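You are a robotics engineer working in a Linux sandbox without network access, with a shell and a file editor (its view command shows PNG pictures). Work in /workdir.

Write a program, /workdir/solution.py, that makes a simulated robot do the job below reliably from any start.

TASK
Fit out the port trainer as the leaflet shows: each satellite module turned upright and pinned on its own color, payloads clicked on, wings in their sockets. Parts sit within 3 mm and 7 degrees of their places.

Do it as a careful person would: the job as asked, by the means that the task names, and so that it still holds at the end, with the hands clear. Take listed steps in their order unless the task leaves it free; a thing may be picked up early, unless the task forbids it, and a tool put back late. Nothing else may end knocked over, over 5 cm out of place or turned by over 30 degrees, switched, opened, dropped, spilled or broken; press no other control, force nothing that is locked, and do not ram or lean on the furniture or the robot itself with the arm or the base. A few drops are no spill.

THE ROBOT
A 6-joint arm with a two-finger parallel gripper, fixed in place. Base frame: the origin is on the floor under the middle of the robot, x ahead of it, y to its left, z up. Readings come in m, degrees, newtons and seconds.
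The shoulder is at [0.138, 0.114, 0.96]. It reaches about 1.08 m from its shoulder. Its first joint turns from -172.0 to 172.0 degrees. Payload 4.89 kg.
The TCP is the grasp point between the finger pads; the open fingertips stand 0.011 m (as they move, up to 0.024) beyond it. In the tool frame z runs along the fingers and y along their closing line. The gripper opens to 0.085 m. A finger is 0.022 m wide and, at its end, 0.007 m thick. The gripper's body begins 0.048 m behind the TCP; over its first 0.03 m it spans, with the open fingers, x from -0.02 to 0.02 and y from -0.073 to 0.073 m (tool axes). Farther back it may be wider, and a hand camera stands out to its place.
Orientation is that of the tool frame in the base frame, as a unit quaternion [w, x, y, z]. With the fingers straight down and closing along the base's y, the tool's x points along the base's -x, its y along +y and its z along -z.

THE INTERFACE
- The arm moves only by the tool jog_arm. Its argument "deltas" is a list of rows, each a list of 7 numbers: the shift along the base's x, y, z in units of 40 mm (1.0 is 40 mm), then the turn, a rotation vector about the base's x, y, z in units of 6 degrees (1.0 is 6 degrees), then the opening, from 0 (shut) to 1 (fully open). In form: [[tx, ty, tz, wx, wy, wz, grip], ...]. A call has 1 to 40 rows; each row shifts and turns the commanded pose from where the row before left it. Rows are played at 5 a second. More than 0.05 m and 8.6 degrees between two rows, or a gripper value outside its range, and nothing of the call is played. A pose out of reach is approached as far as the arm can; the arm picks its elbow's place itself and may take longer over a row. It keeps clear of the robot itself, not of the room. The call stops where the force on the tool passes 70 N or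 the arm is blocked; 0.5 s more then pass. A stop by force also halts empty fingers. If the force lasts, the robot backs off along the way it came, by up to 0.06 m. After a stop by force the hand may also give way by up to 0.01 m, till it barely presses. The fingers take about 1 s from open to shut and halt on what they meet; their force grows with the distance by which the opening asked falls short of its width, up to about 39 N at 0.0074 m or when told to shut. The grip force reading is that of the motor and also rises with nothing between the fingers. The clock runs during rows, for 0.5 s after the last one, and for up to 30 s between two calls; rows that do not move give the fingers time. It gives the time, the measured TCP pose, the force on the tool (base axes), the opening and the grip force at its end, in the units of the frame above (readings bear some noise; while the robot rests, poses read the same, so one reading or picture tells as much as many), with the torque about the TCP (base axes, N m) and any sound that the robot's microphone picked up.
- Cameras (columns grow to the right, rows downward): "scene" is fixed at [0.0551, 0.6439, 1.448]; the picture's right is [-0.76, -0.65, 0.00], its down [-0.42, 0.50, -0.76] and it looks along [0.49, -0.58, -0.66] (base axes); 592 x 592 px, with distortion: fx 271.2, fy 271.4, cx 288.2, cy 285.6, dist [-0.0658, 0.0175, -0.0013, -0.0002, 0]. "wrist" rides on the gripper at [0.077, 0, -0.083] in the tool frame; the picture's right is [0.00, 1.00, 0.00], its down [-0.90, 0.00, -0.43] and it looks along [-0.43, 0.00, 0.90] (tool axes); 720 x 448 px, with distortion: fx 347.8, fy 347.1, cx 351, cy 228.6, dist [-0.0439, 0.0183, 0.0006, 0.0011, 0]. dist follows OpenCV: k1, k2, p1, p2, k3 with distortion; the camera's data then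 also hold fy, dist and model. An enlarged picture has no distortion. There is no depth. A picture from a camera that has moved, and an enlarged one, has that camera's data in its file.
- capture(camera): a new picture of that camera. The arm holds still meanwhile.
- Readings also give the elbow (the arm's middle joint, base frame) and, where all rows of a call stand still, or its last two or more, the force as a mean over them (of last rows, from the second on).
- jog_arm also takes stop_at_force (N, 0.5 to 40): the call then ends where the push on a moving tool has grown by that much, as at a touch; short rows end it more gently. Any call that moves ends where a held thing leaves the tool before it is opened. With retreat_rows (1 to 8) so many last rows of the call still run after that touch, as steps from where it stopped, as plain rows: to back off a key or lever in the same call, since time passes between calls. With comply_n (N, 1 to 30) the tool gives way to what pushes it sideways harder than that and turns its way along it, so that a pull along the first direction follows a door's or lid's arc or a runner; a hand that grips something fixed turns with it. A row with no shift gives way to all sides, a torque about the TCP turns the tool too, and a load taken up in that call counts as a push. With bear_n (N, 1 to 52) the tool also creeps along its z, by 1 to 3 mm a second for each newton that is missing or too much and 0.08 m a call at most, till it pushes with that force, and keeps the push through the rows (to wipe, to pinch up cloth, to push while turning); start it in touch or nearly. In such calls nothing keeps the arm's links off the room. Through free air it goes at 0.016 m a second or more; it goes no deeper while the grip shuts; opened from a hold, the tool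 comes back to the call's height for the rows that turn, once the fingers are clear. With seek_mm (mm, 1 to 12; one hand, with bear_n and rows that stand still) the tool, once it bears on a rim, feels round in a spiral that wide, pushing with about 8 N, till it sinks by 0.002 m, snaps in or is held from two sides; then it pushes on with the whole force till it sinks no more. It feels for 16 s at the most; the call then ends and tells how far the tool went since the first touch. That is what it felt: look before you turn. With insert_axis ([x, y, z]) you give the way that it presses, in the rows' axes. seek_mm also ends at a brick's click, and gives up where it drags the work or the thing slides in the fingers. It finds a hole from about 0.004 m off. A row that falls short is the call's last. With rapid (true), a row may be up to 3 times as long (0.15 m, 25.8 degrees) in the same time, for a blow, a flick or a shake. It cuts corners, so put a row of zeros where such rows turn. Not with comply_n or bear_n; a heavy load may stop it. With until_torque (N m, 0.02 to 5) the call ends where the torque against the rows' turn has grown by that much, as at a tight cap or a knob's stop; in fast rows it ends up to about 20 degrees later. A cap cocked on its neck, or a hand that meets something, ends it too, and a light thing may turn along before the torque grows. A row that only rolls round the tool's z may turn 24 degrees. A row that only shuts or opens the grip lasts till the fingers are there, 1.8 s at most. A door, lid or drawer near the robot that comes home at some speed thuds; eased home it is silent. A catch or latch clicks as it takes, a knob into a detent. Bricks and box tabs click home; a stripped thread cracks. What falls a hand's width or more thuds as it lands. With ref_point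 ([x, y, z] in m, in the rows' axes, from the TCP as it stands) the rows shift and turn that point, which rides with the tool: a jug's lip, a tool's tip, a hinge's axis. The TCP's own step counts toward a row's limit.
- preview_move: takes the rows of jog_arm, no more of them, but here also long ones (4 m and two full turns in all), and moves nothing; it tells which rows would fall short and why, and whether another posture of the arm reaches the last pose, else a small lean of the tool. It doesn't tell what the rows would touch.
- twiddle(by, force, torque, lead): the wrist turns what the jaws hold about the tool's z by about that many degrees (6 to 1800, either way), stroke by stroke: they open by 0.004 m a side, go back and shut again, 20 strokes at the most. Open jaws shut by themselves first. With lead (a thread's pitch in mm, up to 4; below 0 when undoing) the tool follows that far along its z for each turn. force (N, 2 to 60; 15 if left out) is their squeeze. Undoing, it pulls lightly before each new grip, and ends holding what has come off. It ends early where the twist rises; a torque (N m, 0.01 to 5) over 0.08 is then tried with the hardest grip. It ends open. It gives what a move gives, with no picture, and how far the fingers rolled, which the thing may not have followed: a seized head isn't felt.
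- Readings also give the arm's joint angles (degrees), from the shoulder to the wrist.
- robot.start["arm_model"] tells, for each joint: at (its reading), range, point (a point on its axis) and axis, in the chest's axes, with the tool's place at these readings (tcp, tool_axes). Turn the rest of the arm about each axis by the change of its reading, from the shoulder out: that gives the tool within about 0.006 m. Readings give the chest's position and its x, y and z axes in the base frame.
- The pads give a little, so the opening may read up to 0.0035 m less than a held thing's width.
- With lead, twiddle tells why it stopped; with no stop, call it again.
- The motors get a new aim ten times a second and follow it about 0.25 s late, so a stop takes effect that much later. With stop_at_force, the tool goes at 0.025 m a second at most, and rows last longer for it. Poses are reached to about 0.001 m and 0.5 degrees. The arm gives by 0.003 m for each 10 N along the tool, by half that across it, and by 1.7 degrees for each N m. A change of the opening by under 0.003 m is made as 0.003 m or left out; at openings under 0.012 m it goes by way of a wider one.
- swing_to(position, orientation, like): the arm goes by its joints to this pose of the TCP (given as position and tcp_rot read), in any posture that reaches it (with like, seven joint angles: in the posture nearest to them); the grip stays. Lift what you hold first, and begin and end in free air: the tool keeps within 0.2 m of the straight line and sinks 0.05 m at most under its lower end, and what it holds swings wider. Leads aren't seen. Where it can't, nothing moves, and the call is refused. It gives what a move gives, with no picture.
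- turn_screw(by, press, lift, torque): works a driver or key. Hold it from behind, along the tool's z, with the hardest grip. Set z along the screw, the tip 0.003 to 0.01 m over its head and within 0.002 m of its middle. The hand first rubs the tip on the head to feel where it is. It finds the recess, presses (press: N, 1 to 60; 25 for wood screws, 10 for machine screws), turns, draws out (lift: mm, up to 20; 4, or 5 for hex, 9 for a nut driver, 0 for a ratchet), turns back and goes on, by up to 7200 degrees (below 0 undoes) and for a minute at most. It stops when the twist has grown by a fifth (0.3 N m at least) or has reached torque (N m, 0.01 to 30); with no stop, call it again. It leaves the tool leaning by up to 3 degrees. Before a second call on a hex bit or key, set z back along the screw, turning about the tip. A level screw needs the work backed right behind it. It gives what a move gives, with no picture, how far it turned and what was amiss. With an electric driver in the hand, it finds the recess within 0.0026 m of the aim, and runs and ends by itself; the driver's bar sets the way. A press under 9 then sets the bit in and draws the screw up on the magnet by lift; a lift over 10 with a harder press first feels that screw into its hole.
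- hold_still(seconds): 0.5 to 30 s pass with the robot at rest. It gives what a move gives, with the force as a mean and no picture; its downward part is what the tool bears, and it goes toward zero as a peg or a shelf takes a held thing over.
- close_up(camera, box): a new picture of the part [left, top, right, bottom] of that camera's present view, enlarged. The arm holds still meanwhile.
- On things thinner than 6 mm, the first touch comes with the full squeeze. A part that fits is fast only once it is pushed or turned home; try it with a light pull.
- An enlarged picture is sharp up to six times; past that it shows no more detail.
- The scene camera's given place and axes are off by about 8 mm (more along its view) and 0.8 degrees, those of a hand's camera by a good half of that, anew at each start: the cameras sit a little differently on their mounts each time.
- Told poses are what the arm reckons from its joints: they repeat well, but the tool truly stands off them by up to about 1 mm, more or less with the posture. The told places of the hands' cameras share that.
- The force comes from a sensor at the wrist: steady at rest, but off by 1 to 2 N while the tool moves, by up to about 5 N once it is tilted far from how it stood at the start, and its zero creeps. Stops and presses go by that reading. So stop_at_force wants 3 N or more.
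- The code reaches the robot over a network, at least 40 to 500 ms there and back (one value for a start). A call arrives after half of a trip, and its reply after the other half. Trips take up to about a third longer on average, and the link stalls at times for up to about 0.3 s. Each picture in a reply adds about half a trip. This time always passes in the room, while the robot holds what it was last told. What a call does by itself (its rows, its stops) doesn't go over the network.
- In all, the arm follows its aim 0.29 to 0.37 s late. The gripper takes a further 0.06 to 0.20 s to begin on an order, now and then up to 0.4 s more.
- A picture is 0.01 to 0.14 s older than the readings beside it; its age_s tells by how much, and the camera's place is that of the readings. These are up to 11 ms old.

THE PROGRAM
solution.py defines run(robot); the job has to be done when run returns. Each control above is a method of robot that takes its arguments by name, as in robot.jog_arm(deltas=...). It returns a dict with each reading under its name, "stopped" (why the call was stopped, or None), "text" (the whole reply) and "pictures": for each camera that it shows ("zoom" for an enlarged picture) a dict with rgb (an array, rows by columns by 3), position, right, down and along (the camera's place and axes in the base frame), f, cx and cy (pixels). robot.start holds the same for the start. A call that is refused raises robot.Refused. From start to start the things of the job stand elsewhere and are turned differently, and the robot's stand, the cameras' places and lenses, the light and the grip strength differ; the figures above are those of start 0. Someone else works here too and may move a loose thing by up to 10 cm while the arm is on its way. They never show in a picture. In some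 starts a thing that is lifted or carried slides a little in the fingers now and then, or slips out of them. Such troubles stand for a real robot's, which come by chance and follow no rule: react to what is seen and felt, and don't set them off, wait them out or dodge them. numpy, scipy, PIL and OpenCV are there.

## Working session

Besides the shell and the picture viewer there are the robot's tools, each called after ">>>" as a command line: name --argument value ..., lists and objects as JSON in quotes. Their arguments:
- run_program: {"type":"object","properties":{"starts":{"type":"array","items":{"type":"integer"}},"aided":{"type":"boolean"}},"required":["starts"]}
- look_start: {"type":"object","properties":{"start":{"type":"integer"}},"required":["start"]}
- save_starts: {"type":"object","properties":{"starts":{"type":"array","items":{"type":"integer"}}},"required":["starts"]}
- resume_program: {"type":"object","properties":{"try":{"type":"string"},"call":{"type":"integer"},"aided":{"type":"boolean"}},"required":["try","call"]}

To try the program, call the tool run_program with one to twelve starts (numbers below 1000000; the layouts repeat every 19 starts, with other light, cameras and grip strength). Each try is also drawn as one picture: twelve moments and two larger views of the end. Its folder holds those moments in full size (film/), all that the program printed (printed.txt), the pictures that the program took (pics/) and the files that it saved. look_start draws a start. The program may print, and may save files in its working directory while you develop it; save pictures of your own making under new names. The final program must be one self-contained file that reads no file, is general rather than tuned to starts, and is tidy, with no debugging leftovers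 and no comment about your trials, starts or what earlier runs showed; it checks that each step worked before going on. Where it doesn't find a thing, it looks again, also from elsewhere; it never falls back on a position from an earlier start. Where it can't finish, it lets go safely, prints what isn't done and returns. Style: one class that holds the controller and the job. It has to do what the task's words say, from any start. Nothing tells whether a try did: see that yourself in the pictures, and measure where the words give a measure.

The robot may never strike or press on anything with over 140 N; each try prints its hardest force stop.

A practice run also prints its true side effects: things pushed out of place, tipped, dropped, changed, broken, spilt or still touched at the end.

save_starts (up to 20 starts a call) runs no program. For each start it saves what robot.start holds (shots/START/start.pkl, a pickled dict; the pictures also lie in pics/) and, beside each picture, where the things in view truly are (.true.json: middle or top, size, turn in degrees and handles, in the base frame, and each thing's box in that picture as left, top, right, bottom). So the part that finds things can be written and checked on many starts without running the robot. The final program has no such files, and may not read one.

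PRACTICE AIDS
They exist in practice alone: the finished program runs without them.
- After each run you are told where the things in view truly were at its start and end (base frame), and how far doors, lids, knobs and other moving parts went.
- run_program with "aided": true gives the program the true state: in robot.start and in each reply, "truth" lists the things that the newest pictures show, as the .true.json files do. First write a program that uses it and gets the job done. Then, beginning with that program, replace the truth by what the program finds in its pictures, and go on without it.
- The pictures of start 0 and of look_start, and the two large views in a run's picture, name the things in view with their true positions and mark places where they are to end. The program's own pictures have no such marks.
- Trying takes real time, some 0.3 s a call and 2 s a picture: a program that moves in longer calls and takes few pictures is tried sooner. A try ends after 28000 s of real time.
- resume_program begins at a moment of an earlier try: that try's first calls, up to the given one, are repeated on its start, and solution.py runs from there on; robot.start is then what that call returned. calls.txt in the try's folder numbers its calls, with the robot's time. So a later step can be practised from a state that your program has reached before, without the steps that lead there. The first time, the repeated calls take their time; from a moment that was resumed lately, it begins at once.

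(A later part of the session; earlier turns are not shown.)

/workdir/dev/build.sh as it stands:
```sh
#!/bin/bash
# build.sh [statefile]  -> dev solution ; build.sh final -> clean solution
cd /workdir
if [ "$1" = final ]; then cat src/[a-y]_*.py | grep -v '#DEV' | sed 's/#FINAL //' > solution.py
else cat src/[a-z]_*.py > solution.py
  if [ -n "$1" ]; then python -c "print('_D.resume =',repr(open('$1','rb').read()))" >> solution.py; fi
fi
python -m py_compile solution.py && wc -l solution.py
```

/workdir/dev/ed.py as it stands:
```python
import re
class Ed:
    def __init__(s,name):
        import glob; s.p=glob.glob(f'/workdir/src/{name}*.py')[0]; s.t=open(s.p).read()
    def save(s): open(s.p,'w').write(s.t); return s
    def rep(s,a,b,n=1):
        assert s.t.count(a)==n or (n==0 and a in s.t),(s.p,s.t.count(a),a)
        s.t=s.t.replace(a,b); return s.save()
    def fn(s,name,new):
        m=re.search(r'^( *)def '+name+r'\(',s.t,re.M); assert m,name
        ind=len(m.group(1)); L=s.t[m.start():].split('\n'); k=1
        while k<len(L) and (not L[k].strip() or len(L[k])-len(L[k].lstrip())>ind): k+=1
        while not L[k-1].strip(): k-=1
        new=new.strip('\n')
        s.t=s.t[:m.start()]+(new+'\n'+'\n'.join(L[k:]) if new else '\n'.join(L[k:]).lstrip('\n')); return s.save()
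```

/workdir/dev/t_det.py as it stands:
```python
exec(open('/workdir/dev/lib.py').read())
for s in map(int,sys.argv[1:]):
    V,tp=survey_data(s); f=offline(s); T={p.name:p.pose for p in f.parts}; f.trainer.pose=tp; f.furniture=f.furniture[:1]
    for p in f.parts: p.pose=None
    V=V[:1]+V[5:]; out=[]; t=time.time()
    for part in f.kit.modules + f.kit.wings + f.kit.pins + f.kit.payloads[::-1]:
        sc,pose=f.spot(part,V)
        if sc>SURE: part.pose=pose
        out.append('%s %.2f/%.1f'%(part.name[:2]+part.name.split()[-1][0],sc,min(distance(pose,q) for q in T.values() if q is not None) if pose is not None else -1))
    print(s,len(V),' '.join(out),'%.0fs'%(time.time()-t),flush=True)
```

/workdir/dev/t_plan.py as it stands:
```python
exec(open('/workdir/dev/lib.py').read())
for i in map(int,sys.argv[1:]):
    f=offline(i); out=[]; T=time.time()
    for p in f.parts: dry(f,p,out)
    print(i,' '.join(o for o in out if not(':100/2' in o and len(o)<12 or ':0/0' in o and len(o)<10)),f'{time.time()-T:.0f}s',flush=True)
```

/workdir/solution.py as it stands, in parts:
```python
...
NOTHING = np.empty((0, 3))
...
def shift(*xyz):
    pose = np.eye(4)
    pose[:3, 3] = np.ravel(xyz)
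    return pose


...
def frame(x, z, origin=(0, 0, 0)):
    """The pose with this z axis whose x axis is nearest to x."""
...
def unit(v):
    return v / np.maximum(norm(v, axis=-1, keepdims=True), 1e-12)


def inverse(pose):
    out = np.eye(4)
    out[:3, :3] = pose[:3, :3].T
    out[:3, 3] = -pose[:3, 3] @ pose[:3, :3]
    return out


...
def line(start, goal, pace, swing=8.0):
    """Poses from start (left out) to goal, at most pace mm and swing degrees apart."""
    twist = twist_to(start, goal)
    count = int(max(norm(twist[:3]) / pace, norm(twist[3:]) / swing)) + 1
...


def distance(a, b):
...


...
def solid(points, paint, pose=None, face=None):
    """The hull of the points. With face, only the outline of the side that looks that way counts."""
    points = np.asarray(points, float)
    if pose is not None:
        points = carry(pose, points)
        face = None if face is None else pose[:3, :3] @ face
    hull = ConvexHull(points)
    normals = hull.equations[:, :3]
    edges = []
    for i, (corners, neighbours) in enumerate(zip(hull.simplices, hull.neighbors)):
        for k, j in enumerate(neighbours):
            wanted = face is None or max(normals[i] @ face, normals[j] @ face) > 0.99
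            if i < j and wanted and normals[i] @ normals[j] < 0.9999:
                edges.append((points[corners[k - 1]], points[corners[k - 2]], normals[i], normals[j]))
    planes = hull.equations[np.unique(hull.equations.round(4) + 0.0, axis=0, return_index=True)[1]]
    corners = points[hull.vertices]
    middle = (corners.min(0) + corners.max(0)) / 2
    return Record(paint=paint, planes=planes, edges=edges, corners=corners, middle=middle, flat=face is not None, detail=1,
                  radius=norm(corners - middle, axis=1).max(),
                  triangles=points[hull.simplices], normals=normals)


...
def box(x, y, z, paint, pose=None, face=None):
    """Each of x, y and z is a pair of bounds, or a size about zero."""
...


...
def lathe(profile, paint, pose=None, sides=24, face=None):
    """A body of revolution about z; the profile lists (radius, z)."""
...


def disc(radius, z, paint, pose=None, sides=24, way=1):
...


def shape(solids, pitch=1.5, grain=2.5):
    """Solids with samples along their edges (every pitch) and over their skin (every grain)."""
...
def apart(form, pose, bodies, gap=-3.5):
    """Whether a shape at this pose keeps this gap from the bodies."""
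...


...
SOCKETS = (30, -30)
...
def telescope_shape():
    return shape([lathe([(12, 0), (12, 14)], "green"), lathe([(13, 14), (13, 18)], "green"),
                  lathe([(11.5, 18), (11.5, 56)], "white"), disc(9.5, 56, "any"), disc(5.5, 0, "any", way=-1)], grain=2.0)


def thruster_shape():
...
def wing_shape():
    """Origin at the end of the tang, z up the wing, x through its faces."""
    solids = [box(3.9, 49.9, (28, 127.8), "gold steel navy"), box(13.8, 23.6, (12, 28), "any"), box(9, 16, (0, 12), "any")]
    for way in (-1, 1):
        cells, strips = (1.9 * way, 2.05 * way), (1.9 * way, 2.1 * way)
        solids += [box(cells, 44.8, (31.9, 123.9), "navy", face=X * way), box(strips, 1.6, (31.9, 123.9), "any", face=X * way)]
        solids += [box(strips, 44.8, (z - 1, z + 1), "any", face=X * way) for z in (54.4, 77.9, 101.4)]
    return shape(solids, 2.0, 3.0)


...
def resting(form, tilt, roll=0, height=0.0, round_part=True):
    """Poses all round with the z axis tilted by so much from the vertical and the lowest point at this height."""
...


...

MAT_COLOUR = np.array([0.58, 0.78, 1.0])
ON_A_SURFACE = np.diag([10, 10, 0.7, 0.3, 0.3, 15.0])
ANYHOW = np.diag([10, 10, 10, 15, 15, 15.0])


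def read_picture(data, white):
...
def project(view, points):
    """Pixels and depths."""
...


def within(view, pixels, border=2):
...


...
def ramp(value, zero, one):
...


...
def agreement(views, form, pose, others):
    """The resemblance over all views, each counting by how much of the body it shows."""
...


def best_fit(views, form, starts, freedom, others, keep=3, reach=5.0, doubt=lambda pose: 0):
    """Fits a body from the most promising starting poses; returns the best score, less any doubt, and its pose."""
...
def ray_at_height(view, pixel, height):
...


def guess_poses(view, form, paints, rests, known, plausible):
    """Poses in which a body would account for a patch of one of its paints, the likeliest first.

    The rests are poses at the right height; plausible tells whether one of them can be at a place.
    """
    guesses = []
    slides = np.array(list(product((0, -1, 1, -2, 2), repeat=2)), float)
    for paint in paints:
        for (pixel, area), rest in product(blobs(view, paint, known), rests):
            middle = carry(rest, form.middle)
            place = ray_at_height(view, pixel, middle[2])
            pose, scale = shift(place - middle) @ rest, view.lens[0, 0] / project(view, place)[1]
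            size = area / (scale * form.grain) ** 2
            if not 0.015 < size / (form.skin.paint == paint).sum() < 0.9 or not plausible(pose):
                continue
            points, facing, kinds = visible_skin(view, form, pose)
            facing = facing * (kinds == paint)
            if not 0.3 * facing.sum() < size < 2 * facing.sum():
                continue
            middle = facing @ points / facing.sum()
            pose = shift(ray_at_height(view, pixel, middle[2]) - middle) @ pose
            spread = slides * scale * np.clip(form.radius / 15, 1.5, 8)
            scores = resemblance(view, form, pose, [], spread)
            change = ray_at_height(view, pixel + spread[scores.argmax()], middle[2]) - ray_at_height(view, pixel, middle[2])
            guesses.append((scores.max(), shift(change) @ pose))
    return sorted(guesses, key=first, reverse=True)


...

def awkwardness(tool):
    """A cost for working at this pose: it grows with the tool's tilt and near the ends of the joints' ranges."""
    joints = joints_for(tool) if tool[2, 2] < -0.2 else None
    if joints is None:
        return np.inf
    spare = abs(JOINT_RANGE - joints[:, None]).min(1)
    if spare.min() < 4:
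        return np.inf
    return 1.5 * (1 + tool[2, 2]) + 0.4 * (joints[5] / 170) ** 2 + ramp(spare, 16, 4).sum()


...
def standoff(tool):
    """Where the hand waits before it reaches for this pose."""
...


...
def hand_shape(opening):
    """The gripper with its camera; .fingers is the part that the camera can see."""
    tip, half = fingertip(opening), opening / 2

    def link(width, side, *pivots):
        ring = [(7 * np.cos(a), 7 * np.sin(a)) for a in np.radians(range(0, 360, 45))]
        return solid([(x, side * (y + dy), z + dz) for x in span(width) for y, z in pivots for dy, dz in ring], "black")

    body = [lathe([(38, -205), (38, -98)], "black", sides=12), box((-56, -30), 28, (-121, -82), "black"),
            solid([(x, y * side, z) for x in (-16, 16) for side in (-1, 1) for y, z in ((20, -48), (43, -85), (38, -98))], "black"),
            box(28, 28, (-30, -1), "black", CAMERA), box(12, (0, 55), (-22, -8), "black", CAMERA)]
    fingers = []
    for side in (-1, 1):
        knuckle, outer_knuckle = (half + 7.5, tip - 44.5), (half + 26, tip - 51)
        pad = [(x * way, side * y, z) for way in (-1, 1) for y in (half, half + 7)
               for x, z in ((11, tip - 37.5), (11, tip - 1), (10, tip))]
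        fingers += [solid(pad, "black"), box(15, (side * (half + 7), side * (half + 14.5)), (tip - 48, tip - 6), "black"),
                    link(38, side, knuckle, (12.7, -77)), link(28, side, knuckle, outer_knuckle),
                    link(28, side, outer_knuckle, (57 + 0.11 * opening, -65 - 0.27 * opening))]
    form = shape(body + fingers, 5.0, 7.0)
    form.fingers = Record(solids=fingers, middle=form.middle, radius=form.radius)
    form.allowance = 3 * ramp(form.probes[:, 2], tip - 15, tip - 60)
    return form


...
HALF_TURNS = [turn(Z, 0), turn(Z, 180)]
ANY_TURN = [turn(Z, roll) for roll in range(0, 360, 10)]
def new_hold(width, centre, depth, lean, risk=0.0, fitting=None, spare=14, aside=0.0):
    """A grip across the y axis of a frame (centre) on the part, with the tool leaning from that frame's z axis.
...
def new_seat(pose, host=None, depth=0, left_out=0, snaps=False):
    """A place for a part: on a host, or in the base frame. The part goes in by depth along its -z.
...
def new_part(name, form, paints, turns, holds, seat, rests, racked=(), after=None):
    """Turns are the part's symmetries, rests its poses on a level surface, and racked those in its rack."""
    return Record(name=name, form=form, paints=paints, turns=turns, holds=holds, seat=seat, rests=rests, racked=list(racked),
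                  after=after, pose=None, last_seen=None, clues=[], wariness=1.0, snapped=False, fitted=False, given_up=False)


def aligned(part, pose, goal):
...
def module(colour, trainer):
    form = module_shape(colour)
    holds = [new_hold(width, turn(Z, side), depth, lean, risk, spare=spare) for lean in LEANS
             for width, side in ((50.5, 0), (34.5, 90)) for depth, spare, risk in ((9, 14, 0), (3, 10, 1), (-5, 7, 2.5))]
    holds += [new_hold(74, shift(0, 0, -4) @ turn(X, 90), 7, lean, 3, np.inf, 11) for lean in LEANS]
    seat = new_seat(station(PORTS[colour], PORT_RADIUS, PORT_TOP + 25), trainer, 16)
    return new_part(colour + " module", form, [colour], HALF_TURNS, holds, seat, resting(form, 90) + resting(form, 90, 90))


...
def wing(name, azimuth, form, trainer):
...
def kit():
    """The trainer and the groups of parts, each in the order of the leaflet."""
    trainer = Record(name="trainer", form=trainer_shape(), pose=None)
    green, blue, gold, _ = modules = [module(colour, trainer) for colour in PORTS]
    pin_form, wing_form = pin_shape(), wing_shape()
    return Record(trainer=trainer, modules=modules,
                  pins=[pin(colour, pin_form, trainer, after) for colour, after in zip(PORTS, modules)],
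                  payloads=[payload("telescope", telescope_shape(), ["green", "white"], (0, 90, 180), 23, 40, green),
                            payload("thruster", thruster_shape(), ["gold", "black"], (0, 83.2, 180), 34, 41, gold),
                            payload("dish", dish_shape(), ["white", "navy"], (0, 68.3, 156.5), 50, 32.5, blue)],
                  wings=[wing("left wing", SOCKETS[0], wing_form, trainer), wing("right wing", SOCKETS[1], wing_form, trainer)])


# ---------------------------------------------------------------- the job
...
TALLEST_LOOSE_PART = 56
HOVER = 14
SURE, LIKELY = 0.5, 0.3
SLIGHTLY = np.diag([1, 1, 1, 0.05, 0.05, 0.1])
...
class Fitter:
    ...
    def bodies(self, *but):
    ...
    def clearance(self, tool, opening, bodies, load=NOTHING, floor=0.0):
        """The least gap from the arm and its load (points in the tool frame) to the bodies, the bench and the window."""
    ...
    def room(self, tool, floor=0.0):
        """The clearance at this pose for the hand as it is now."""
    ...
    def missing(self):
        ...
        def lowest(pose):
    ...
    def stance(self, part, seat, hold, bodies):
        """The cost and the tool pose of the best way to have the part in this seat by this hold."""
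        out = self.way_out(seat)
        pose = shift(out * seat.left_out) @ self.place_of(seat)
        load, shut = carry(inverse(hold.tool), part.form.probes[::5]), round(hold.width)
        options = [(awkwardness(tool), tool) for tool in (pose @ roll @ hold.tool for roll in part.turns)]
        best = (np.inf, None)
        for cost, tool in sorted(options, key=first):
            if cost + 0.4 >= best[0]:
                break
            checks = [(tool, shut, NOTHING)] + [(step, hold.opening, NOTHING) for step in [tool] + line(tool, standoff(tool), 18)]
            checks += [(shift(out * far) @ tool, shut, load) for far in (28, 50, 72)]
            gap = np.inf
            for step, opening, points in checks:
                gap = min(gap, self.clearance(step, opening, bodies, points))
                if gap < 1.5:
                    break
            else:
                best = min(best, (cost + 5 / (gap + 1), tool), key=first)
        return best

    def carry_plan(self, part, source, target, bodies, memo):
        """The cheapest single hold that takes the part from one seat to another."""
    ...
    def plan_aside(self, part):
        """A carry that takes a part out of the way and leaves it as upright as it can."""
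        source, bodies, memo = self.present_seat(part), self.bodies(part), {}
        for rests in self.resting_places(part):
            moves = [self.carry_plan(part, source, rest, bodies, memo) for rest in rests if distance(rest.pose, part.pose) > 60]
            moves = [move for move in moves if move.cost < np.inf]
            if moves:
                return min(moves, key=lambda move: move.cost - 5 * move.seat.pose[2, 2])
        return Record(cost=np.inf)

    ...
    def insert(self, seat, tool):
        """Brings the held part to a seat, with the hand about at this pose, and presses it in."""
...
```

```bash
cd /workdir && export OMP_NUM_THREADS=1 OPENBLAS_NUM_THREADS=1 && python - <<'E'
import sys; sys.path.insert(0,'dev')
from ed import Ed
def lines(name,D):
    e=Ed(name); L=e.t.split('\n')
    for k in sorted(D,reverse=True,key=lambda k:k if isinstance(k,int) else k[0]):
        a,b=(k,k) if isinstance(k,int) else k
        L[a-1:b]=D[k].strip('\n').split('\n')
    e.t='\n'.join(L); e.save()
lines('a_',{(117,119):'''
    return Record(paint=paint, planes=planes, edges=edges, corners=corners, middle=middle,
                  radius=norm(corners - middle, axis=1).max(), triangles=points[hull.simplices], normals=normals,
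                  flat=face is not None, detail=1)'''})
lines('b_',{55:'''
    head = lathe([(7.85, -8), (7.85, 7), (6.9, 8)], "red")
    return shape([head, lathe([(2.5, -8), (2.5, -47), (1.5, -49)], "steel"), tip], 1.0, 1.5)''',
60:'''
                  lathe([(11.5, 18), (11.5, 56)], "white"), disc(9.5, 56, "any"),
                  disc(5.5, 0, "any", way=-1)], grain=2.0)''',
76:'''
    solids = [box(3.9, 49.9, (28, 127.8), "gold steel navy"), box(13.8, 23.6, (12, 28), "any"),
              box(9, 16, (0, 12), "any")]''',
79:'''
        solids += [box(cells, 44.8, (31.9, 123.9), "navy", face=X * way),
                   box(strips, 1.6, (31.9, 123.9), "any", face=X * way)]''',
85:'''
    corners = [(x, y, z) for y in (-210, 210) for x, z in ((-96, 2), (90, 265), (96, 2))]
    return shape([solid(corners, "white")], 5.0, 14.0)'''})
lines('c_',{15:'''
        distortion = np.asarray(data["dist"], float)
        maps = cv2.initUndistortRectifyMap(lens, distortion, None, lens, rgb.shape[1::-1], cv2.CV_32F)''',
(81,84):'''
    centre, width, pale, full = HUES[paint]
    off_hue = abs((hue - centre + 180) % 360 - 180)
    return ramp(off_hue, width + 10, width) * ramp(saturation, pale, full) * ramp(value, 12, 28)''',
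102:'''
    creased = e.crease & (np.minimum(left, right) > 0.1)
    index = np.flatnonzero((outline | creased) & within(view, project(view, points)[0], 4))''',
305:'''
            before, after = (ray_at_height(view, pixel + slide, middle[2]) for slide in (0, spread[scores.argmax()]))''',
323:'''
            contrast = np.minimum(whiteness[:, :len(paper)], -whiteness[:, len(paper):])
            scores = scores + contrast.clip(0).mean(1) / len(views)'''})
c=Ed('c_'); c.rep('shift(change) @ pose))','shift(after - before) @ pose))')
c.rep('''MAT_COLOUR = np.array([0.58, 0.78, 1.0])
''','''MAT_COLOUR = np.array([0.58, 0.78, 1.0])
# For each paint: its hue, the leeway about that, and the saturations at which it begins to count and counts fully.
HUES = {"red": (349, 20, 0.25, 0.40), "gold": (40, 20, 0.24, 0.40), "brass": (65, 50, 0.08, 0.18),
        "green": (145, 35, 0.16, 0.30), "blue": (212, 18, 0.20, 0.34), "purple": (275, 25, 0.20, 0.32)}
''')
lines('d_',{64:'''
        times = np.linspace(0, 1, 2 * count + 1)[1:-1]
        for share in (times + np.sin(times * np.pi / 2) ** 2) / 2:''',
96:'''
            solid(palm, "black"),''',
103:'''
        fingers += [solid(pad, "black"),
                    box(15, (side * (half + 7), side * (half + 14.5)), (tip - 48, tip - 6), "black"),'''})
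d=Ed('d_'); d.rep('''    body = [lathe([(38, -205)''','''    palm = [(x, y * side, z) for x in (-16, 16) for side in (-1, 1) for y, z in ((20, -48), (43, -85), (38, -98))]
    body = [lathe([(38, -205)''')
d.rep('''            solid(palm, "black"),
            box(28''','''            solid(palm, "black"), box(28''')
lines('e_',{(35,36):'''
    return Record(name=name, form=form, paints=paints, turns=turns, holds=holds, seat=seat, rests=rests,
                  racked=list(racked), after=after, pose=None, last_seen=None, clues=[], wariness=1.0,
                  snapped=False, fitted=False, given_up=False)''',
49:'''
             for width, side in ((50.5, 0), (34.5, 90))
             for depth, spare, risk in ((9, 14, 0), (3, 10, 1), (-5, 7, 2.5))]''',
52:'''
    rests = resting(form, 90) + resting(form, 90, 90)
    return new_part(colour + " module", form, [colour], HALF_TURNS, holds, seat, rests)''',
(56,57):'''
    holds = []
    for lean, way in product((60, 75, 90, 100, 105, 120, 135, 150), (1, -1)):
        fitting = 0 if 90 <= lean * way <= 105 else np.inf
        holds.append(new_hold(16, np.eye(4), 5, lean * way, abs(lean - 100) / 30, fitting, 6, 3.5 * way))''',
69:'''
    seat = new_seat(shift(0, 0, 25), host, 8, snaps=True)
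    return new_part(name, form, paints, ANY_TURN, holds, seat, rests, after=host)''',
80:'''
    racked = resting(form, 0, height=6, round_part=False)
    return new_part(name, form, ["navy"], HALF_TURNS, holds, seat, resting(form, 92.9), racked)''',
93:'''
                  wings=[wing("left wing", SOCKETS[0], wing_form, trainer),
                         wing("right wing", SOCKETS[1], wing_form, trainer)])'''})
lines('f_',{100:'''
        """The least gap from the arm and its load (points in the tool frame) to the bodies, bench and window."""''',
132:'''
                needed = min(margin, 2 + 0.2 * min(distance(pose, start), distance(pose, goal)))
                return self.room(pose, TALLEST_LOOSE_PART) > needed''',
(172,173):'''
            found = guess_poses(view, form, ("purple", "green", "gold"), rests, [], in_reach)[:5]
            return max(((agreement([view], form, pose, []), pose) for _, pose in found), key=first, default=(0, None))''',
231:'''
        """Places a rack under the like parts that lie in one, sorts these from the left and returns their poses."""''',
238:'''
            rack = frame(self.trainer.pose[:3, 0], Z, middle)
            self.furniture.append((rack_shape(distance(poses[0], poses[-1])), rack))''',
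247:'''
        in_hand = self.held and self.held.part
        return [part for part in self.parts if part.pose is None and not part.given_up and part is not in_hand]''',
(282,283):'''
        freedom, slack, keep, reach = (ANYHOW, 7, 8, 8) if askew else (ON_A_SURFACE, 3, 3, 5)
        starts = [pose for pose in starts if lowest(pose) > -8 and apart(form, shift(0, 0, slack) @ pose, others)]
        return best_fit(views, form, starts, freedom, others, keep, reach)''',
347:'''
        """How far a part's middle is from its place, across its way in and along it, and how far it is turned."""''',
372:'''
            checks = [(tool, shut, NOTHING)]
            checks += [(step, hold.opening, NOTHING) for step in [tool] + line(tool, standoff(tool), 18)]''',
392:'''
        holds = [(hold.risk + (hold.fitting if target.depth else 0), hold) for hold in part.holds]
        for cost, hold in sorted(holds, key=first):''',
411:'''
        stretch = norm(spots[:, :2], axis=1) - EASY_REACH
        cost = 0.3 * norm(spots - part.pose[:3, 3], axis=1) + stretch ** 2 / 250 - 2 * np.minimum(room, 130)''',
435:'''
                    onward = self.carry_plan(part, rest, part.seat, bodies, memo).cost
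                    move.cost += 3 + (min(onward, 30) if nearer_upright else onward)''',
443:'''
            moves = [self.carry_plan(part, source, rest, bodies, memo)
                     for rest in rests if distance(rest.pose, part.pose) > 60]''',
490:'''
        gap = min(self.clearance(step, hold.opening, self.bodies(part)) for step in line(self.tool, tool, 12))
        if self.missing() or gap < 0.5:''',
505:'''
        at = inverse(self.tool) @ tool @ inverse(hold.tool)
        self.held = Record(part=part, plan=plan, at=at, down=-self.tool[2, :3])''',
530:'''
            ways = (before, unit(before + now), now)
            slides = [np.zeros(3)] + [way * far for way, far in product(ways, (3, 6, 9, 13, 17))]'''})
f=Ed('f_'); f.rep('''HOVER = 14
''','''EASY_REACH = 660
HOVER = 14
''')
Ed('d_').rep('''def awkwardness(tool):''','''def in_reach(pose):
    return 300 < pose[0, 3] < 1100


def awkwardness(tool):''')
E
dev/build.sh final; awk 'length>120' solution.py; python dev/t_plan.py 14 | cut -c1-200;  python dev/t_det.py 6 | tail -5 | cut -c1-300; dev/build.sh
```

```text
1581 solution.py
14 grm>:-105/7.3(5s) grm:-45/2.8 blm>:90/6.9(7s) blm:-30/2.8 gom:-45/2.9 pum>:-90/6.6(5s) pum:-30/2.5 tet>:0/0.4(22s) tht:-15/0.6 did:-52/6.2 64s
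6 5 grm 0.80/2.1 blm 0.89/1.6 gom 0.82/2.2 pum 0.73/2.6 lew 0.76/2.8 riw 0.73/2.7 grp 0.75/2.2 blp 0.70/2.3 gop 0.70/2.3 pup 0.64/2.4 did 0.90/2.9 tht 0.75/2.7 tet 0.56/1.8 59s
1662 solution.py
```

>>> run_program --starts '[17,18,19,20,22,23,24,25,28,31,33,37]' --aided true

```text
start 17: the program ran to its end; ended at 697 s after 270 calls; force stops 0; side effects: none; picture: runs/014_start17/film.png
truly, at the start (base frame, m): blue satellite module middle [0.627, 0.546, 0.757], turned -72.0 degrees; lock pin middle [0.61, -0.116, 0.761], turned -90.0 degrees; purple satellite module middle [0.727, 0.413, 0.757], turned 89.0 degrees; lock pin middle [0.61, -0.152, 0.761], turned -90.0 degrees; gold satellite module middle [0.623, 0.336, 0.757], turned -105.0 degrees; lock pin middle [0.61, -0.188, 0.761], turned -90.0 degrees; green satellite module middle [0.76, 0.489, 0.757], turned 76.0 degrees; lock pin middle [0.61, -0.224, 0.761], turned -90.0 degrees; solar wing middle [0.8, -0.118, 0.81], turned -90.0 degrees; solar wing middle [0.8, -0.202, 0.81], turned -90.0 degrees; dish antenna middle [0.579, 0.039, 0.762], turned 107.0 degrees; model thruster middle [0.874, -0.153, 0.761], turned 62.0 degrees; model telescope middle [0.893, -0.076, 0.768], turned -21.0 degrees
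truly, at the end (base frame, m): blue satellite module middle [0.745, 0.238, 0.834], turned 0.0 degrees; lock pin middle [0.745, 0.053, 0.805], turned 0.0 degrees; purple satellite module middle [0.669, 0.194, 0.834], turned 60.0 degrees; lock pin middle [0.745, 0.247, 0.805], turned 180.0 degrees; gold satellite module middle [0.669, 0.106, 0.834], turned 120.0 degrees; lock pin middle [0.661, 0.101, 0.805], turned -60.0 degrees; green satellite module middle [0.745, 0.062, 0.834], turned 0.0 degrees; lock pin middle [0.661, 0.198, 0.805], turned -120.0 degrees; solar wing middle [0.819, 0.192, 0.861], turned -60.0 degrees; solar wing middle [0.818, 0.108, 0.861], turned -120.0 degrees; dish antenna middle [0.745, 0.238, 0.885], turned 126.0 degrees; model thruster middle [0.669, 0.106, 0.884], turned -159.0 degrees; model telescope middle [0.745, 0.062, 0.891], turned -22.0 degrees
truly, parts that move: second window handle turns from 0 (shut) to 90 (open) degrees: 0 at the start, 0 to 0 on the way, 0 at the end
All parts are fitted.

start 18: the program ran to its end; ended at 823 s after 310 calls; force stops 0; side effects: none; picture: runs/014_start18/film.png
truly, at the start (base frame, m): blue satellite module middle [0.607, 0.583, 0.757], turned -98.0 degrees; lock pin middle [0.61, -0.116, 0.761], turned -90.0 degrees; purple satellite module middle [0.84, 0.322, 0.757], turned 86.0 degrees; lock pin middle [0.61, -0.152, 0.761], turned -90.0 degrees; gold satellite module middle [0.61, 0.378, 0.757], turned -90.0 degrees; lock pin middle [0.61, -0.188, 0.761], turned -90.0 degrees; green satellite module middle [0.804, 0.53, 0.757], turned 92.0 degrees; lock pin middle [0.61, -0.224, 0.761], turned -90.0 degrees; solar wing middle [0.8, -0.118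, 0.81], turned -90.0 degrees; solar wing middle [0.8, -0.202, 0.81], turned -90.0 degrees; dish antenna middle [0.95, -0.164, 0.762], turned 6.0 degrees; model thruster middle [0.543, -0.213, 0.761], turned 169.0 degrees; model telescope middle [0.905, -0.094, 0.768], turned 152.0 degrees
truly, at the end (base frame, m): blue satellite module middle [0.745, 0.238, 0.834], turned -180.0 degrees; lock pin middle [0.745, 0.053, 0.805], turned 0.0 degrees; purple satellite module middle [0.669, 0.194, 0.834], turned 60.0 degrees; lock pin middle [0.745, 0.247, 0.805], turned -180.0 degrees; gold satellite module middle [0.669, 0.106, 0.834], turned 121.0 degrees; lock pin middle [0.661, 0.102, 0.805], turned -60.0 degrees; green satellite module middle [0.745, 0.062, 0.834], turned 0.0 degrees; lock pin middle [0.661, 0.198, 0.805], turned -120.0 degrees; solar wing middle [0.819, 0.192, 0.861], turned -60.0 degrees; solar wing middle [0.819, 0.107, 0.861], turned -120.0 degrees; dish antenna middle [0.745, 0.238, 0.885], turned 38.0 degrees; model thruster middle [0.669, 0.106, 0.884], turned -148.0 degrees; model telescope middle [0.745, 0.062, 0.891], turned 164.0 degrees
truly, parts that move: second window handle turns from 0 (shut) to 90 (open) degrees: 0 at the start, 0 to 0 on the way, 0 at the end
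All parts are fitted.

start 19: the program ran to its end; ended at 657 s after 268 calls; force stops 0; side effects: none; picture: runs/014_start19/film.png
truly, at the start (base frame, m): blue satellite module middle [0.603, 0.513, 0.757], turned -100.0 degrees; lock pin middle [0.61, -0.166, 0.761], turned -90.0 degrees; purple satellite module middle [0.774, 0.316, 0.757], turned 51.0 degrees; lock pin middle [0.61, -0.202, 0.761], turned -90.0 degrees; gold satellite module middle [0.63, 0.321, 0.757], turned -144.0 degrees; lock pin middle [0.61, -0.238, 0.761], turned -90.0 degrees; green satellite module middle [0.846, 0.464, 0.757], turned 124.0 degrees; lock pin middle [0.61, -0.274, 0.761], turned -90.0 degrees; solar wing middle [0.8, -0.168, 0.81], turned -90.0 degrees; solar wing middle [0.8, -0.252, 0.81], turned -90.0 degrees; dish antenna middle [0.856, -0.066, 0.762], turned -168.0 degrees; model thruster middle [0.581, -0.336, 0.761], turned -173.0 degrees; model telescope middle [0.617, -0.074, 0.768], turned -164.0 degrees
truly, at the end (base frame, m): blue satellite module middle [0.745, 0.188, 0.834], turned -180.0 degrees; lock pin middle [0.745, 0.003, 0.805], turned 0.0 degrees; purple satellite module middle [0.669, 0.144, 0.834], turned 60.0 degrees; lock pin middle [0.745, 0.197, 0.805], turned -180.0 degrees; gold satellite module middle [0.669, 0.056, 0.834], turned 120.0 degrees; lock pin middle [0.661, 0.051, 0.805], turned -60.0 degrees; green satellite module middle [0.745, 0.012, 0.834], turned 0.0 degrees; lock pin middle [0.661, 0.148, 0.805], turned -120.0 degrees; solar wing middle [0.819, 0.142, 0.861], turned -60.0 degrees; solar wing middle [0.819, 0.058, 0.861], turned -120.0 degrees; dish antenna middle [0.745,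 0.188, 0.885], turned -158.0 degrees; model thruster middle [0.669, 0.056, 0.884], turned -139.0 degrees; model telescope middle [0.745, 0.012, 0.891], turned -154.0 degrees
truly, parts that move: second window handle turns from 0 (shut) to 90 (open) degrees: 0 at the start, 0 to 0 on the way, 0 at the end
All parts are fitted.

start 20: the program ran to its end; ended at 759 s after 301 calls; force stops 0; side effects: none; picture: runs/014_start20/film.png
truly, at the start (base frame, m): blue satellite module middle [0.614, 0.621, 0.757], turned -42.0 degrees; lock pin middle [0.61, -0.066, 0.761], turned -90.0 degrees; purple satellite module middle [0.857, 0.475, 0.757], turned 96.0 degrees; lock pin middle [0.61, -0.102, 0.761], turned -90.0 degrees; gold satellite module middle [0.591, 0.354, 0.757], turned -115.0 degrees; lock pin middle [0.61, -0.138, 0.761], turned -90.0 degrees; green satellite module middle [0.616, 0.48, 0.757], turned 80.0 degrees; lock pin middle [0.61, -0.174, 0.761], turned -90.0 degrees; solar wing middle [0.8, -0.068, 0.81], turned -90.0 degrees; solar wing middle [0.8, -0.152, 0.81], turned -90.0 degrees; dish antenna middle [0.582, 0.165, 0.762], turned -17.0 degrees; model thruster middle [0.663, 0.026, 0.761], turned 71.0 degrees; model telescope middle [0.92, -0.207, 0.768], turned -142.0 degrees
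truly, at the end (base frame, m): blue satellite module middle [0.745, 0.288, 0.834], turned -179.0 degrees; lock pin middle [0.745, 0.103, 0.805], turned 0.0 degrees; purple satellite module middle [0.669, 0.244, 0.834], turned 60.0 degrees; lock pin middle [0.745, 0.297, 0.805], turned 180.0 degrees; gold satellite module middle [0.669, 0.157, 0.834], turned 120.0 degrees; lock pin middle [0.661, 0.151, 0.805], turned -60.0 degrees; green satellite module middle [0.745, 0.112, 0.834], turned 180.0 degrees; lock pin middle [0.661, 0.248, 0.805], turned -120.0 degrees; solar wing middle [0.818, 0.243, 0.861], turned -60.0 degrees; solar wing middle [0.819, 0.157, 0.861], turned -120.0 degrees; dish antenna middle [0.745, 0.288, 0.885], turned -5.0 degrees; model thruster middle [0.669, 0.157, 0.884], turned 86.0 degrees; model telescope middle [0.745, 0.112, 0.891], turned -119.0 degrees; leaflet middle [0.982, 0.141, 0.873], turned -109.0 degrees
truly, parts that move: second window handle turns from 0 (shut) to 90 (open) degrees: 0 at the start, 0 to 0 on the way, 0 at the end
All parts are fitted.

start 22: the program ran to its end; ended at 42 s after 14 calls; force stops 0; side effects: none; picture: runs/014_start22/film.png
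truly, at the start (base frame, m): blue satellite module middle [0.574, 0.589, 0.757], turned -70.0 degrees; lock pin middle [0.56, -0.066, 0.761], turned -90.0 degrees; purple satellite module middle [0.708, 0.469, 0.757], turned 111.0 degrees; lock pin middle [0.56, -0.102, 0.761], turned -90.0 degrees; gold satellite module middle [0.602, 0.426, 0.757], turned -81.0 degrees; lock pin middle [0.56, -0.138, 0.761], turned -90.0 degrees; green satellite module middle [0.723, 0.608, 0.757], turned 71.0 degrees; lock pin middle [0.56, -0.174, 0.761], turned -90.0 degrees; solar wing middle [0.75, -0.068, 0.81], turned -90.0 degrees; solar wing middle [0.75, -0.152, 0.81], turned -90.0 degrees; dish antenna middle [0.563, 0.326, 0.762], turned -98.0 degrees; model thruster middle [0.885, -0.228, 0.761], turned 104.0 degrees; model telescope middle [0.564, 0.009, 0.768], turned 109.0 degrees; leaflet middle [0.938, 0.122, 0.873], turned -101.0 degrees
truly, at the end (base frame, m): blue satellite module middle [0.574, 0.589, 0.757], turned -70.0 degrees; purple satellite module middle [0.708, 0.469, 0.757], turned 111.0 degrees; gold satellite module middle [0.602, 0.426, 0.757], turned -81.0 degrees; green satellite module middle [0.723, 0.608, 0.757], turned 71.0 degrees; solar wing middle [0.75, -0.068, 0.81], turned -90.0 degrees; dish antenna middle [0.563, 0.326, 0.762], turned -98.0 degrees
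Stopped: there is no place to look from.
Not fitted: green module, blue module, gold module, purple module, green pin, blue pin, gold pin, purple pin, telescope, thruster, dish, left wing, right wing.

start 23: the program ran to its end; ended at 735 s after 297 calls; force stops 0; side effects: none; picture: runs/014_start23/film.png
truly, at the start (base frame, m): blue satellite module middle [0.602, 0.453, 0.757], turned -78.0 degrees; lock pin middle [0.61, -0.166, 0.761], turned -90.0 degrees; purple satellite module middle [0.811, 0.402, 0.757], turned 85.0 degrees; lock pin middle [0.61, -0.202, 0.761], turned -90.0 degrees; gold satellite module middle [0.666, 0.347, 0.757], turned -127.0 degrees; lock pin middle [0.61, -0.238, 0.761], turned -90.0 degrees; green satellite module middle [0.757, 0.525, 0.757], turned 100.0 degrees; lock pin middle [0.61, -0.274, 0.761], turned -90.0 degrees; solar wing middle [0.8, -0.168, 0.81], turned -90.0 degrees; solar wing middle [0.8, -0.252, 0.81], turned -90.0 degrees; dish antenna middle [0.876, -0.045, 0.762], turned -7.0 degrees; model thruster middle [0.619, -0.026, 0.761], turned -35.0 degrees; model telescope middle [0.669, -0.102, 0.768], turned 97.0 degrees; second window handle middle [0.456, -0.629, 1.027], turned to 0.0 degrees (shut 0.0, open 90.0)
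truly, at the end (base frame, m): blue satellite module middle [0.745, 0.188, 0.834], turned 0.0 degrees; lock pin middle [0.746, 0.003, 0.805], turned 0.0 degrees; purple satellite module middle [0.669, 0.144, 0.834], turned 60.0 degrees; lock pin middle [0.745, 0.197, 0.805], turned 180.0 degrees; gold satellite module middle [0.669, 0.056, 0.834], turned 120.0 degrees; lock pin middle [0.661, 0.052, 0.805], turned -60.0 degrees; green satellite module middle [0.745, 0.012, 0.834], turned 0.0 degrees; lock pin middle [0.661, 0.148, 0.805], turned -120.0 degrees; solar wing middle [0.818, 0.142, 0.861], turned -60.0 degrees; solar wing middle [0.818, 0.058, 0.861], turned -120.0 degrees; dish antenna middle [0.745, 0.188, 0.885], turned 2.0 degrees; model thruster middle [0.669, 0.056, 0.884], turned -59.0 degrees; model telescope middle [0.745, 0.012, 0.891], turned 108.0 degrees
truly, parts that move: second window handle turns from 0 (shut) to 90 (open) degrees: 0 at the start, 0 to 0 on the way, 0 at the end
All parts are fitted.

start 24: the program ran to its end; ended at 677 s after 281 calls; force stops 0; side effects: none; picture: runs/014_start24/film.png
truly, at the start (base frame, m): blue satellite module middle [0.586, 0.471, 0.757], turned -89.0 degrees; lock pin middle [0.61, -0.166, 0.761], turned -90.0 degrees; purple satellite module middle [0.73, 0.384, 0.757], turned 121.0 degrees; lock pin middle [0.61, -0.202, 0.761], turned -90.0 degrees; gold satellite module middle [0.696, 0.292, 0.757], turned -105.0 degrees; lock pin middle [0.61, -0.238, 0.761], turned -90.0 degrees; green satellite module middle [0.87, 0.447, 0.757], turned 73.0 degrees; lock pin middle [0.61, -0.274, 0.761], turned -90.0 degrees; solar wing middle [0.8, -0.168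, 0.81], turned -90.0 degrees; solar wing middle [0.8, -0.252, 0.81], turned -90.0 degrees; dish antenna middle [0.876, -0.015, 0.762], turned -8.0 degrees; model thruster middle [0.542, -0.164, 0.761], turned -68.0 degrees; model telescope middle [0.65, -0.408, 0.768], turned -75.0 degrees
truly, at the end (base frame, m): blue satellite module middle [0.745, 0.188, 0.834], turned -180.0 degrees; lock pin middle [0.745, 0.003, 0.805], turned 0.0 degrees; purple satellite module middle [0.669, 0.143, 0.834], turned 60.0 degrees; lock pin middle [0.745, 0.197, 0.805], turned 180.0 degrees; gold satellite module middle [0.669, 0.056, 0.834], turned 120.0 degrees; lock pin middle [0.661, 0.051, 0.805], turned -60.0 degrees; green satellite module middle [0.745, 0.012, 0.834], turned 0.0 degrees; lock pin middle [0.661, 0.148, 0.805], turned -120.0 degrees; solar wing middle [0.818, 0.142, 0.861], turned -60.0 degrees; solar wing middle [0.818, 0.058, 0.861], turned -120.0 degrees; dish antenna middle [0.745, 0.188, 0.885], turned 21.0 degrees; model thruster middle [0.669, 0.056, 0.884], turned -46.0 degrees; model telescope middle [0.745, 0.012, 0.891], turned -41.0 degrees
truly, parts that move: second window handle turns from 0 (shut) to 90 (open) degrees: 0 at the start, 0 to 0 on the way, 0 at the end
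All parts are fitted.

start 25: the program crashed; ended at 1058 s after 478 calls; force stops 0; side effects: pt dish is still touched; picture: runs/014_start25/film.png
truly, at the start (base frame, m): blue satellite module middle [0.496, 0.039, 0.757], turned -104.0 degrees; lock pin middle [0.51, -0.616, 0.761], turned -90.0 degrees; purple satellite module middle [0.681, -0.149, 0.757], turned 103.0 degrees; lock pin middle [0.51, -0.652, 0.761], turned -90.0 degrees; gold satellite module middle [0.533, -0.11, 0.757], turned -148.0 degrees; lock pin middle [0.51, -0.688, 0.761], turned -90.0 degrees; green satellite module middle [0.633, 0.065, 0.757], turned 116.0 degrees; lock pin middle [0.51, -0.724, 0.761], turned -90.0 degrees; solar wing middle [0.7, -0.618, 0.81], turned -90.0 degrees; solar wing middle [0.7, -0.702, 0.81], turned -90.0 degrees; dish antenna middle [0.856, -0.646, 0.762], turned -40.0 degrees; model thruster middle [0.754, -0.497, 0.761], turned -115.0 degrees; model telescope middle [0.529, -0.423, 0.768], turned 139.0 degrees; leaflet middle [0.909, -0.307, 0.873], turned -90.0 degrees
truly, at the end (base frame, m): blue satellite module middle [0.65, -0.266, 0.844], turned -158.0 degrees; lock pin middle [0.645, -0.447, 0.805], turned 0.0 degrees; purple satellite module middle [0.569, -0.306, 0.834], turned 60.0 degrees; lock pin middle [0.645, -0.253, 0.804], turned -180.0 degrees; gold satellite module middle [0.569, -0.393, 0.834], turned 120.0 degrees; lock pin middle [0.561, -0.399, 0.805], turned -60.0 degrees; green satellite module middle [0.644, -0.438, 0.834], turned 0.0 degrees; lock pin middle [0.561, -0.302, 0.805], turned -120.0 degrees; solar wing middle [0.7, -0.618, 0.81], turned -90.0 degrees; solar wing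 middle [0.7, -0.702, 0.81], turned -90.0 degrees; dish antenna middle [0.644, -0.261, 0.907], turned -41.0 degrees; model thruster middle [0.569, -0.393, 0.884], turned -109.0 degrees; model telescope middle [0.644, -0.438, 0.891], turned 62.0 degrees; leaflet middle [0.909, -0.307, 0.873], turned -90.0 degrees
Traceback (most recent call last):
  File "solution.py", line 1574, in fit
    self.advance(part)
    ~~~~~~~~~~~~^^^^^^
  File "solution.py", line 1561, in advance
    self.deliver(plan.seat, plan.place)
    ~~~~~~~~~~~~^^^^^^^^^^^^^^^^^^^^^^^
  File "solution.py", line 1505, in deliver
    self.insert(seat, tool)
    ~~~~~~~~~~~^^^^^^^^^^^^
  File "solution.py", line 1501, in insert
    raise RuntimeError(f"the {self.held.part.name} does not go in")
RuntimeError: the dish does not go in

During handling of the above exception, another exception occurred:

Traceback (most recent call last):
  File "solution.py", line 1608, in run
    Fitter(robot).run()
    ~~~~~~~~~~~~~~~~~^^
  File "solution.py", line 1595, in run
    self.fit(part)
    ~~~~~~~~^^^^^^
  File "solution.py", line 1576, in fit
    log('TROUBLE', _sys.exc_info()[1])  #DEV
    ~~~^^^^^^^^^^^^^^^^^^^^^^^^^^^^^^^
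  File "solution.py", line 1624, in log
    assert _D.quiet or _D.n < 7
           ^^^^^^^^^^^^^^^^^^^^
AssertionError

start 28: the program ran to its end; ended at 789 s after 292 calls; force stops 0; side effects: none; picture: runs/014_start28/film.png
truly, at the start (base frame, m): blue satellite module middle [0.506, 0.442, 0.757], turned -54.0 degrees; lock pin middle [0.51, -0.216, 0.761], turned -90.0 degrees; purple satellite module middle [0.703, 0.3, 0.757], turned 53.0 degrees; lock pin middle [0.51, -0.252, 0.761], turned -90.0 degrees; gold satellite module middle [0.581, 0.289, 0.757], turned -89.0 degrees; lock pin middle [0.51, -0.288, 0.761], turned -90.0 degrees; green satellite module middle [0.696, 0.417, 0.757], turned 109.0 degrees; lock pin middle [0.51, -0.324, 0.761], turned -90.0 degrees; solar wing middle [0.7, -0.218, 0.81], turned -90.0 degrees; solar wing middle [0.7, -0.302, 0.81], turned -90.0 degrees; dish antenna middle [0.616, -0.392, 0.762], turned 163.0 degrees; model thruster middle [0.72, -0.13, 0.761], turned 3.0 degrees; model telescope middle [0.641, -0.145, 0.768], turned -32.0 degrees; leaflet middle [0.916, 0.137, 0.873], turned -88.0 degrees
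truly, at the end (base frame, m): blue satellite module middle [0.645, 0.138, 0.834], turned -180.0 degrees; lock pin middle [0.645, -0.047, 0.805], turned 0.0 degrees; purple satellite module middle [0.569, 0.094, 0.834], turned 60.0 degrees; lock pin middle [0.645, 0.147, 0.805], turned 180.0 degrees; gold satellite module middle [0.569, 0.006, 0.834], turned 120.0 degrees; lock pin middle [0.561, 0.001, 0.805], turned -60.0 degrees; green satellite module middle [0.645, -0.038, 0.834], turned 0.0 degrees; lock pin middle [0.561, 0.098, 0.805], turned -120.0 degrees; solar wing middle [0.719, 0.093, 0.861], turned -60.0 degrees; solar wing middle [0.719, 0.007, 0.861], turned -120.0 degrees; dish antenna middle [0.645, 0.138, 0.885], turned -146.0 degrees; model thruster middle [0.569, 0.006, 0.884], turned -23.0 degrees; model telescope middle [0.645, -0.038, 0.891], turned -34.0 degrees
All parts are fitted.

start 31: the program ran to its end; ended at 756 s after 291 calls; force stops 0; side effects: none; picture: runs/014_start31/film.png
truly, at the start (base frame, m): blue satellite module middle [0.645, 0.479, 0.757], turned -73.0 degrees; lock pin middle [0.66, -0.166, 0.761], turned -90.0 degrees; purple satellite module middle [0.892, 0.319, 0.757], turned 82.0 degrees; lock pin middle [0.66, -0.202, 0.761], turned -90.0 degrees; gold satellite module middle [0.698, 0.368, 0.757], turned -101.0 degrees; lock pin middle [0.66, -0.238, 0.761], turned -90.0 degrees; green satellite module middle [0.84, 0.476, 0.757], turned 83.0 degrees; lock pin middle [0.66, -0.274, 0.761], turned -90.0 degrees; solar wing middle [0.85, -0.168, 0.81], turned -90.0 degrees; solar wing middle [0.85, -0.252, 0.81], turned -90.0 degrees; dish antenna middle [0.67, -0.08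, 0.762], turned -44.0 degrees; model thruster middle [1.047, -0.106, 0.761], turned -12.0 degrees; model telescope middle [0.847, -0.322, 0.768], turned 119.0 degrees
truly, at the end (base frame, m): blue satellite module middle [0.795, 0.188, 0.834], turned 180.0 degrees; lock pin middle [0.795, 0.003, 0.805], turned 0.0 degrees; purple satellite module middle [0.719, 0.144, 0.834], turned 60.0 degrees; lock pin middle [0.795, 0.197, 0.805], turned 180.0 degrees; gold satellite module middle [0.719, 0.056, 0.834], turned 120.0 degrees; lock pin middle [0.711, 0.051, 0.805], turned -60.0 degrees; green satellite module middle [0.796, 0.012, 0.834], turned 0.0 degrees; lock pin middle [0.711, 0.148, 0.805], turned -120.0 degrees; solar wing middle [0.868, 0.142, 0.861], turned -60.0 degrees; solar wing middle [0.868, 0.057, 0.861], turned -120.0 degrees; dish antenna middle [0.795, 0.188, 0.885], turned -24.0 degrees; model thruster middle [0.719, 0.056, 0.884], turned -21.0 degrees; model telescope middle [0.796, 0.012, 0.891], turned 165.0 degrees
truly, parts that move: second window handle turns from 0 (shut) to 90 (open) degrees: 0 at the start, 0 to 0 on the way, 0 at the end
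All parts are fitted.

start 33: the program ran to its end; ended at 834 s after 329 calls; force stops 0; side effects: none; picture: runs/014_start33/film.png
truly, at the start (base frame, m): blue satellite module middle [0.695, 0.419, 0.757], turned -61.0 degrees; lock pin middle [0.71, -0.216, 0.761], turned -90.0 degrees; purple satellite module middle [0.91, 0.307, 0.757], turned 89.0 degrees; lock pin middle [0.71, -0.252, 0.761], turned -90.0 degrees; gold satellite module middle [0.736, 0.266, 0.757], turned -146.0 degrees; lock pin middle [0.71, -0.288, 0.761], turned -90.0 degrees; green satellite module middle [0.899, 0.465, 0.757], turned 136.0 degrees; lock pin middle [0.71, -0.324, 0.761], turned -90.0 degrees; solar wing middle [0.9, -0.218, 0.81], turned -90.0 degrees; solar wing middle [0.9, -0.302, 0.81], turned -90.0 degrees; dish antenna middle [1.078, -0.292, 0.762], turned 111.0 degrees; model telescope middle [0.64, -0.281, 0.768], turned 127.0 degrees
truly, at the end (base frame, m): blue satellite module middle [0.845, 0.138, 0.834], turned 180.0 degrees; lock pin middle [0.845, -0.047, 0.805], turned 0.0 degrees; purple satellite module middle [0.769, 0.094, 0.834], turned 60.0 degrees; lock pin middle [0.845, 0.147, 0.805], turned -180.0 degrees; gold satellite module middle [0.769, 0.006, 0.834], turned 120.0 degrees; lock pin middle [0.761, 0.002, 0.805], turned -60.0 degrees; green satellite module middle [0.845, -0.038, 0.834], turned 0.0 degrees; lock pin middle [0.761, 0.098, 0.805], turned -120.0 degrees; solar wing middle [0.919, 0.092, 0.861], turned -60.0 degrees; solar wing middle [0.918, 0.007, 0.861], turned -120.0 degrees; dish antenna middle [0.845, 0.138, 0.885], turned 114.0 degrees; model thruster middle [0.769, 0.006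, 0.884], turned -31.0 degrees; model telescope middle [0.845, -0.038, 0.891], turned 158.0 degrees; leaflet middle [1.109, 0.13, 0.873], turned -78.0 degrees
All parts are fitted.

start 37: the program ran to its end; ended at 777 s after 297 calls; force stops 0; side effects: none; picture: runs/014_start37/film.png
truly, at the start (base frame, m): blue satellite module middle [0.607, 0.583, 0.757], turned -98.0 degrees; lock pin middle [0.61, -0.116, 0.761], turned -90.0 degrees; purple satellite module middle [0.84, 0.322, 0.757], turned 86.0 degrees; lock pin middle [0.61, -0.152, 0.761], turned -90.0 degrees; gold satellite module middle [0.61, 0.378, 0.757], turned -90.0 degrees; lock pin middle [0.61, -0.188, 0.761], turned -90.0 degrees; green satellite module middle [0.804, 0.53, 0.757], turned 92.0 degrees; lock pin middle [0.61, -0.224, 0.761], turned -90.0 degrees; solar wing middle [0.8, -0.118, 0.81], turned -90.0 degrees; solar wing middle [0.8, -0.202, 0.81], turned -90.0 degrees; dish antenna middle [0.95, -0.164, 0.762], turned 6.0 degrees; model thruster middle [0.543, -0.213, 0.761], turned 169.0 degrees; model telescope middle [0.905, -0.094, 0.768], turned 152.0 degrees
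truly, at the end (base frame, m): blue satellite module middle [0.745, 0.238, 0.834], turned -180.0 degrees; lock pin middle [0.745, 0.053, 0.805], turned 0.0 degrees; purple satellite module middle [0.669, 0.194, 0.834], turned 60.0 degrees; lock pin middle [0.745, 0.247, 0.805], turned 180.0 degrees; gold satellite module middle [0.669, 0.106, 0.834], turned 120.0 degrees; lock pin middle [0.661, 0.101, 0.805], turned -60.0 degrees; green satellite module middle [0.745, 0.062, 0.834], turned 0.0 degrees; lock pin middle [0.661, 0.198, 0.805], turned -120.0 degrees; solar wing middle [0.818, 0.193, 0.861], turned -60.0 degrees; solar wing middle [0.818, 0.108, 0.861], turned -120.0 degrees; dish antenna middle [0.745, 0.238, 0.885], turned 40.0 degrees; model thruster middle [0.669, 0.106, 0.884], turned -150.0 degrees; model telescope middle [0.745, 0.062, 0.891], turned 166.0 degrees
truly, parts that move: second window handle turns from 0 (shut) to 90 (open) degrees: 0 at the start, 0 to 0 on the way, 0 at the end
All parts are fitted.
```

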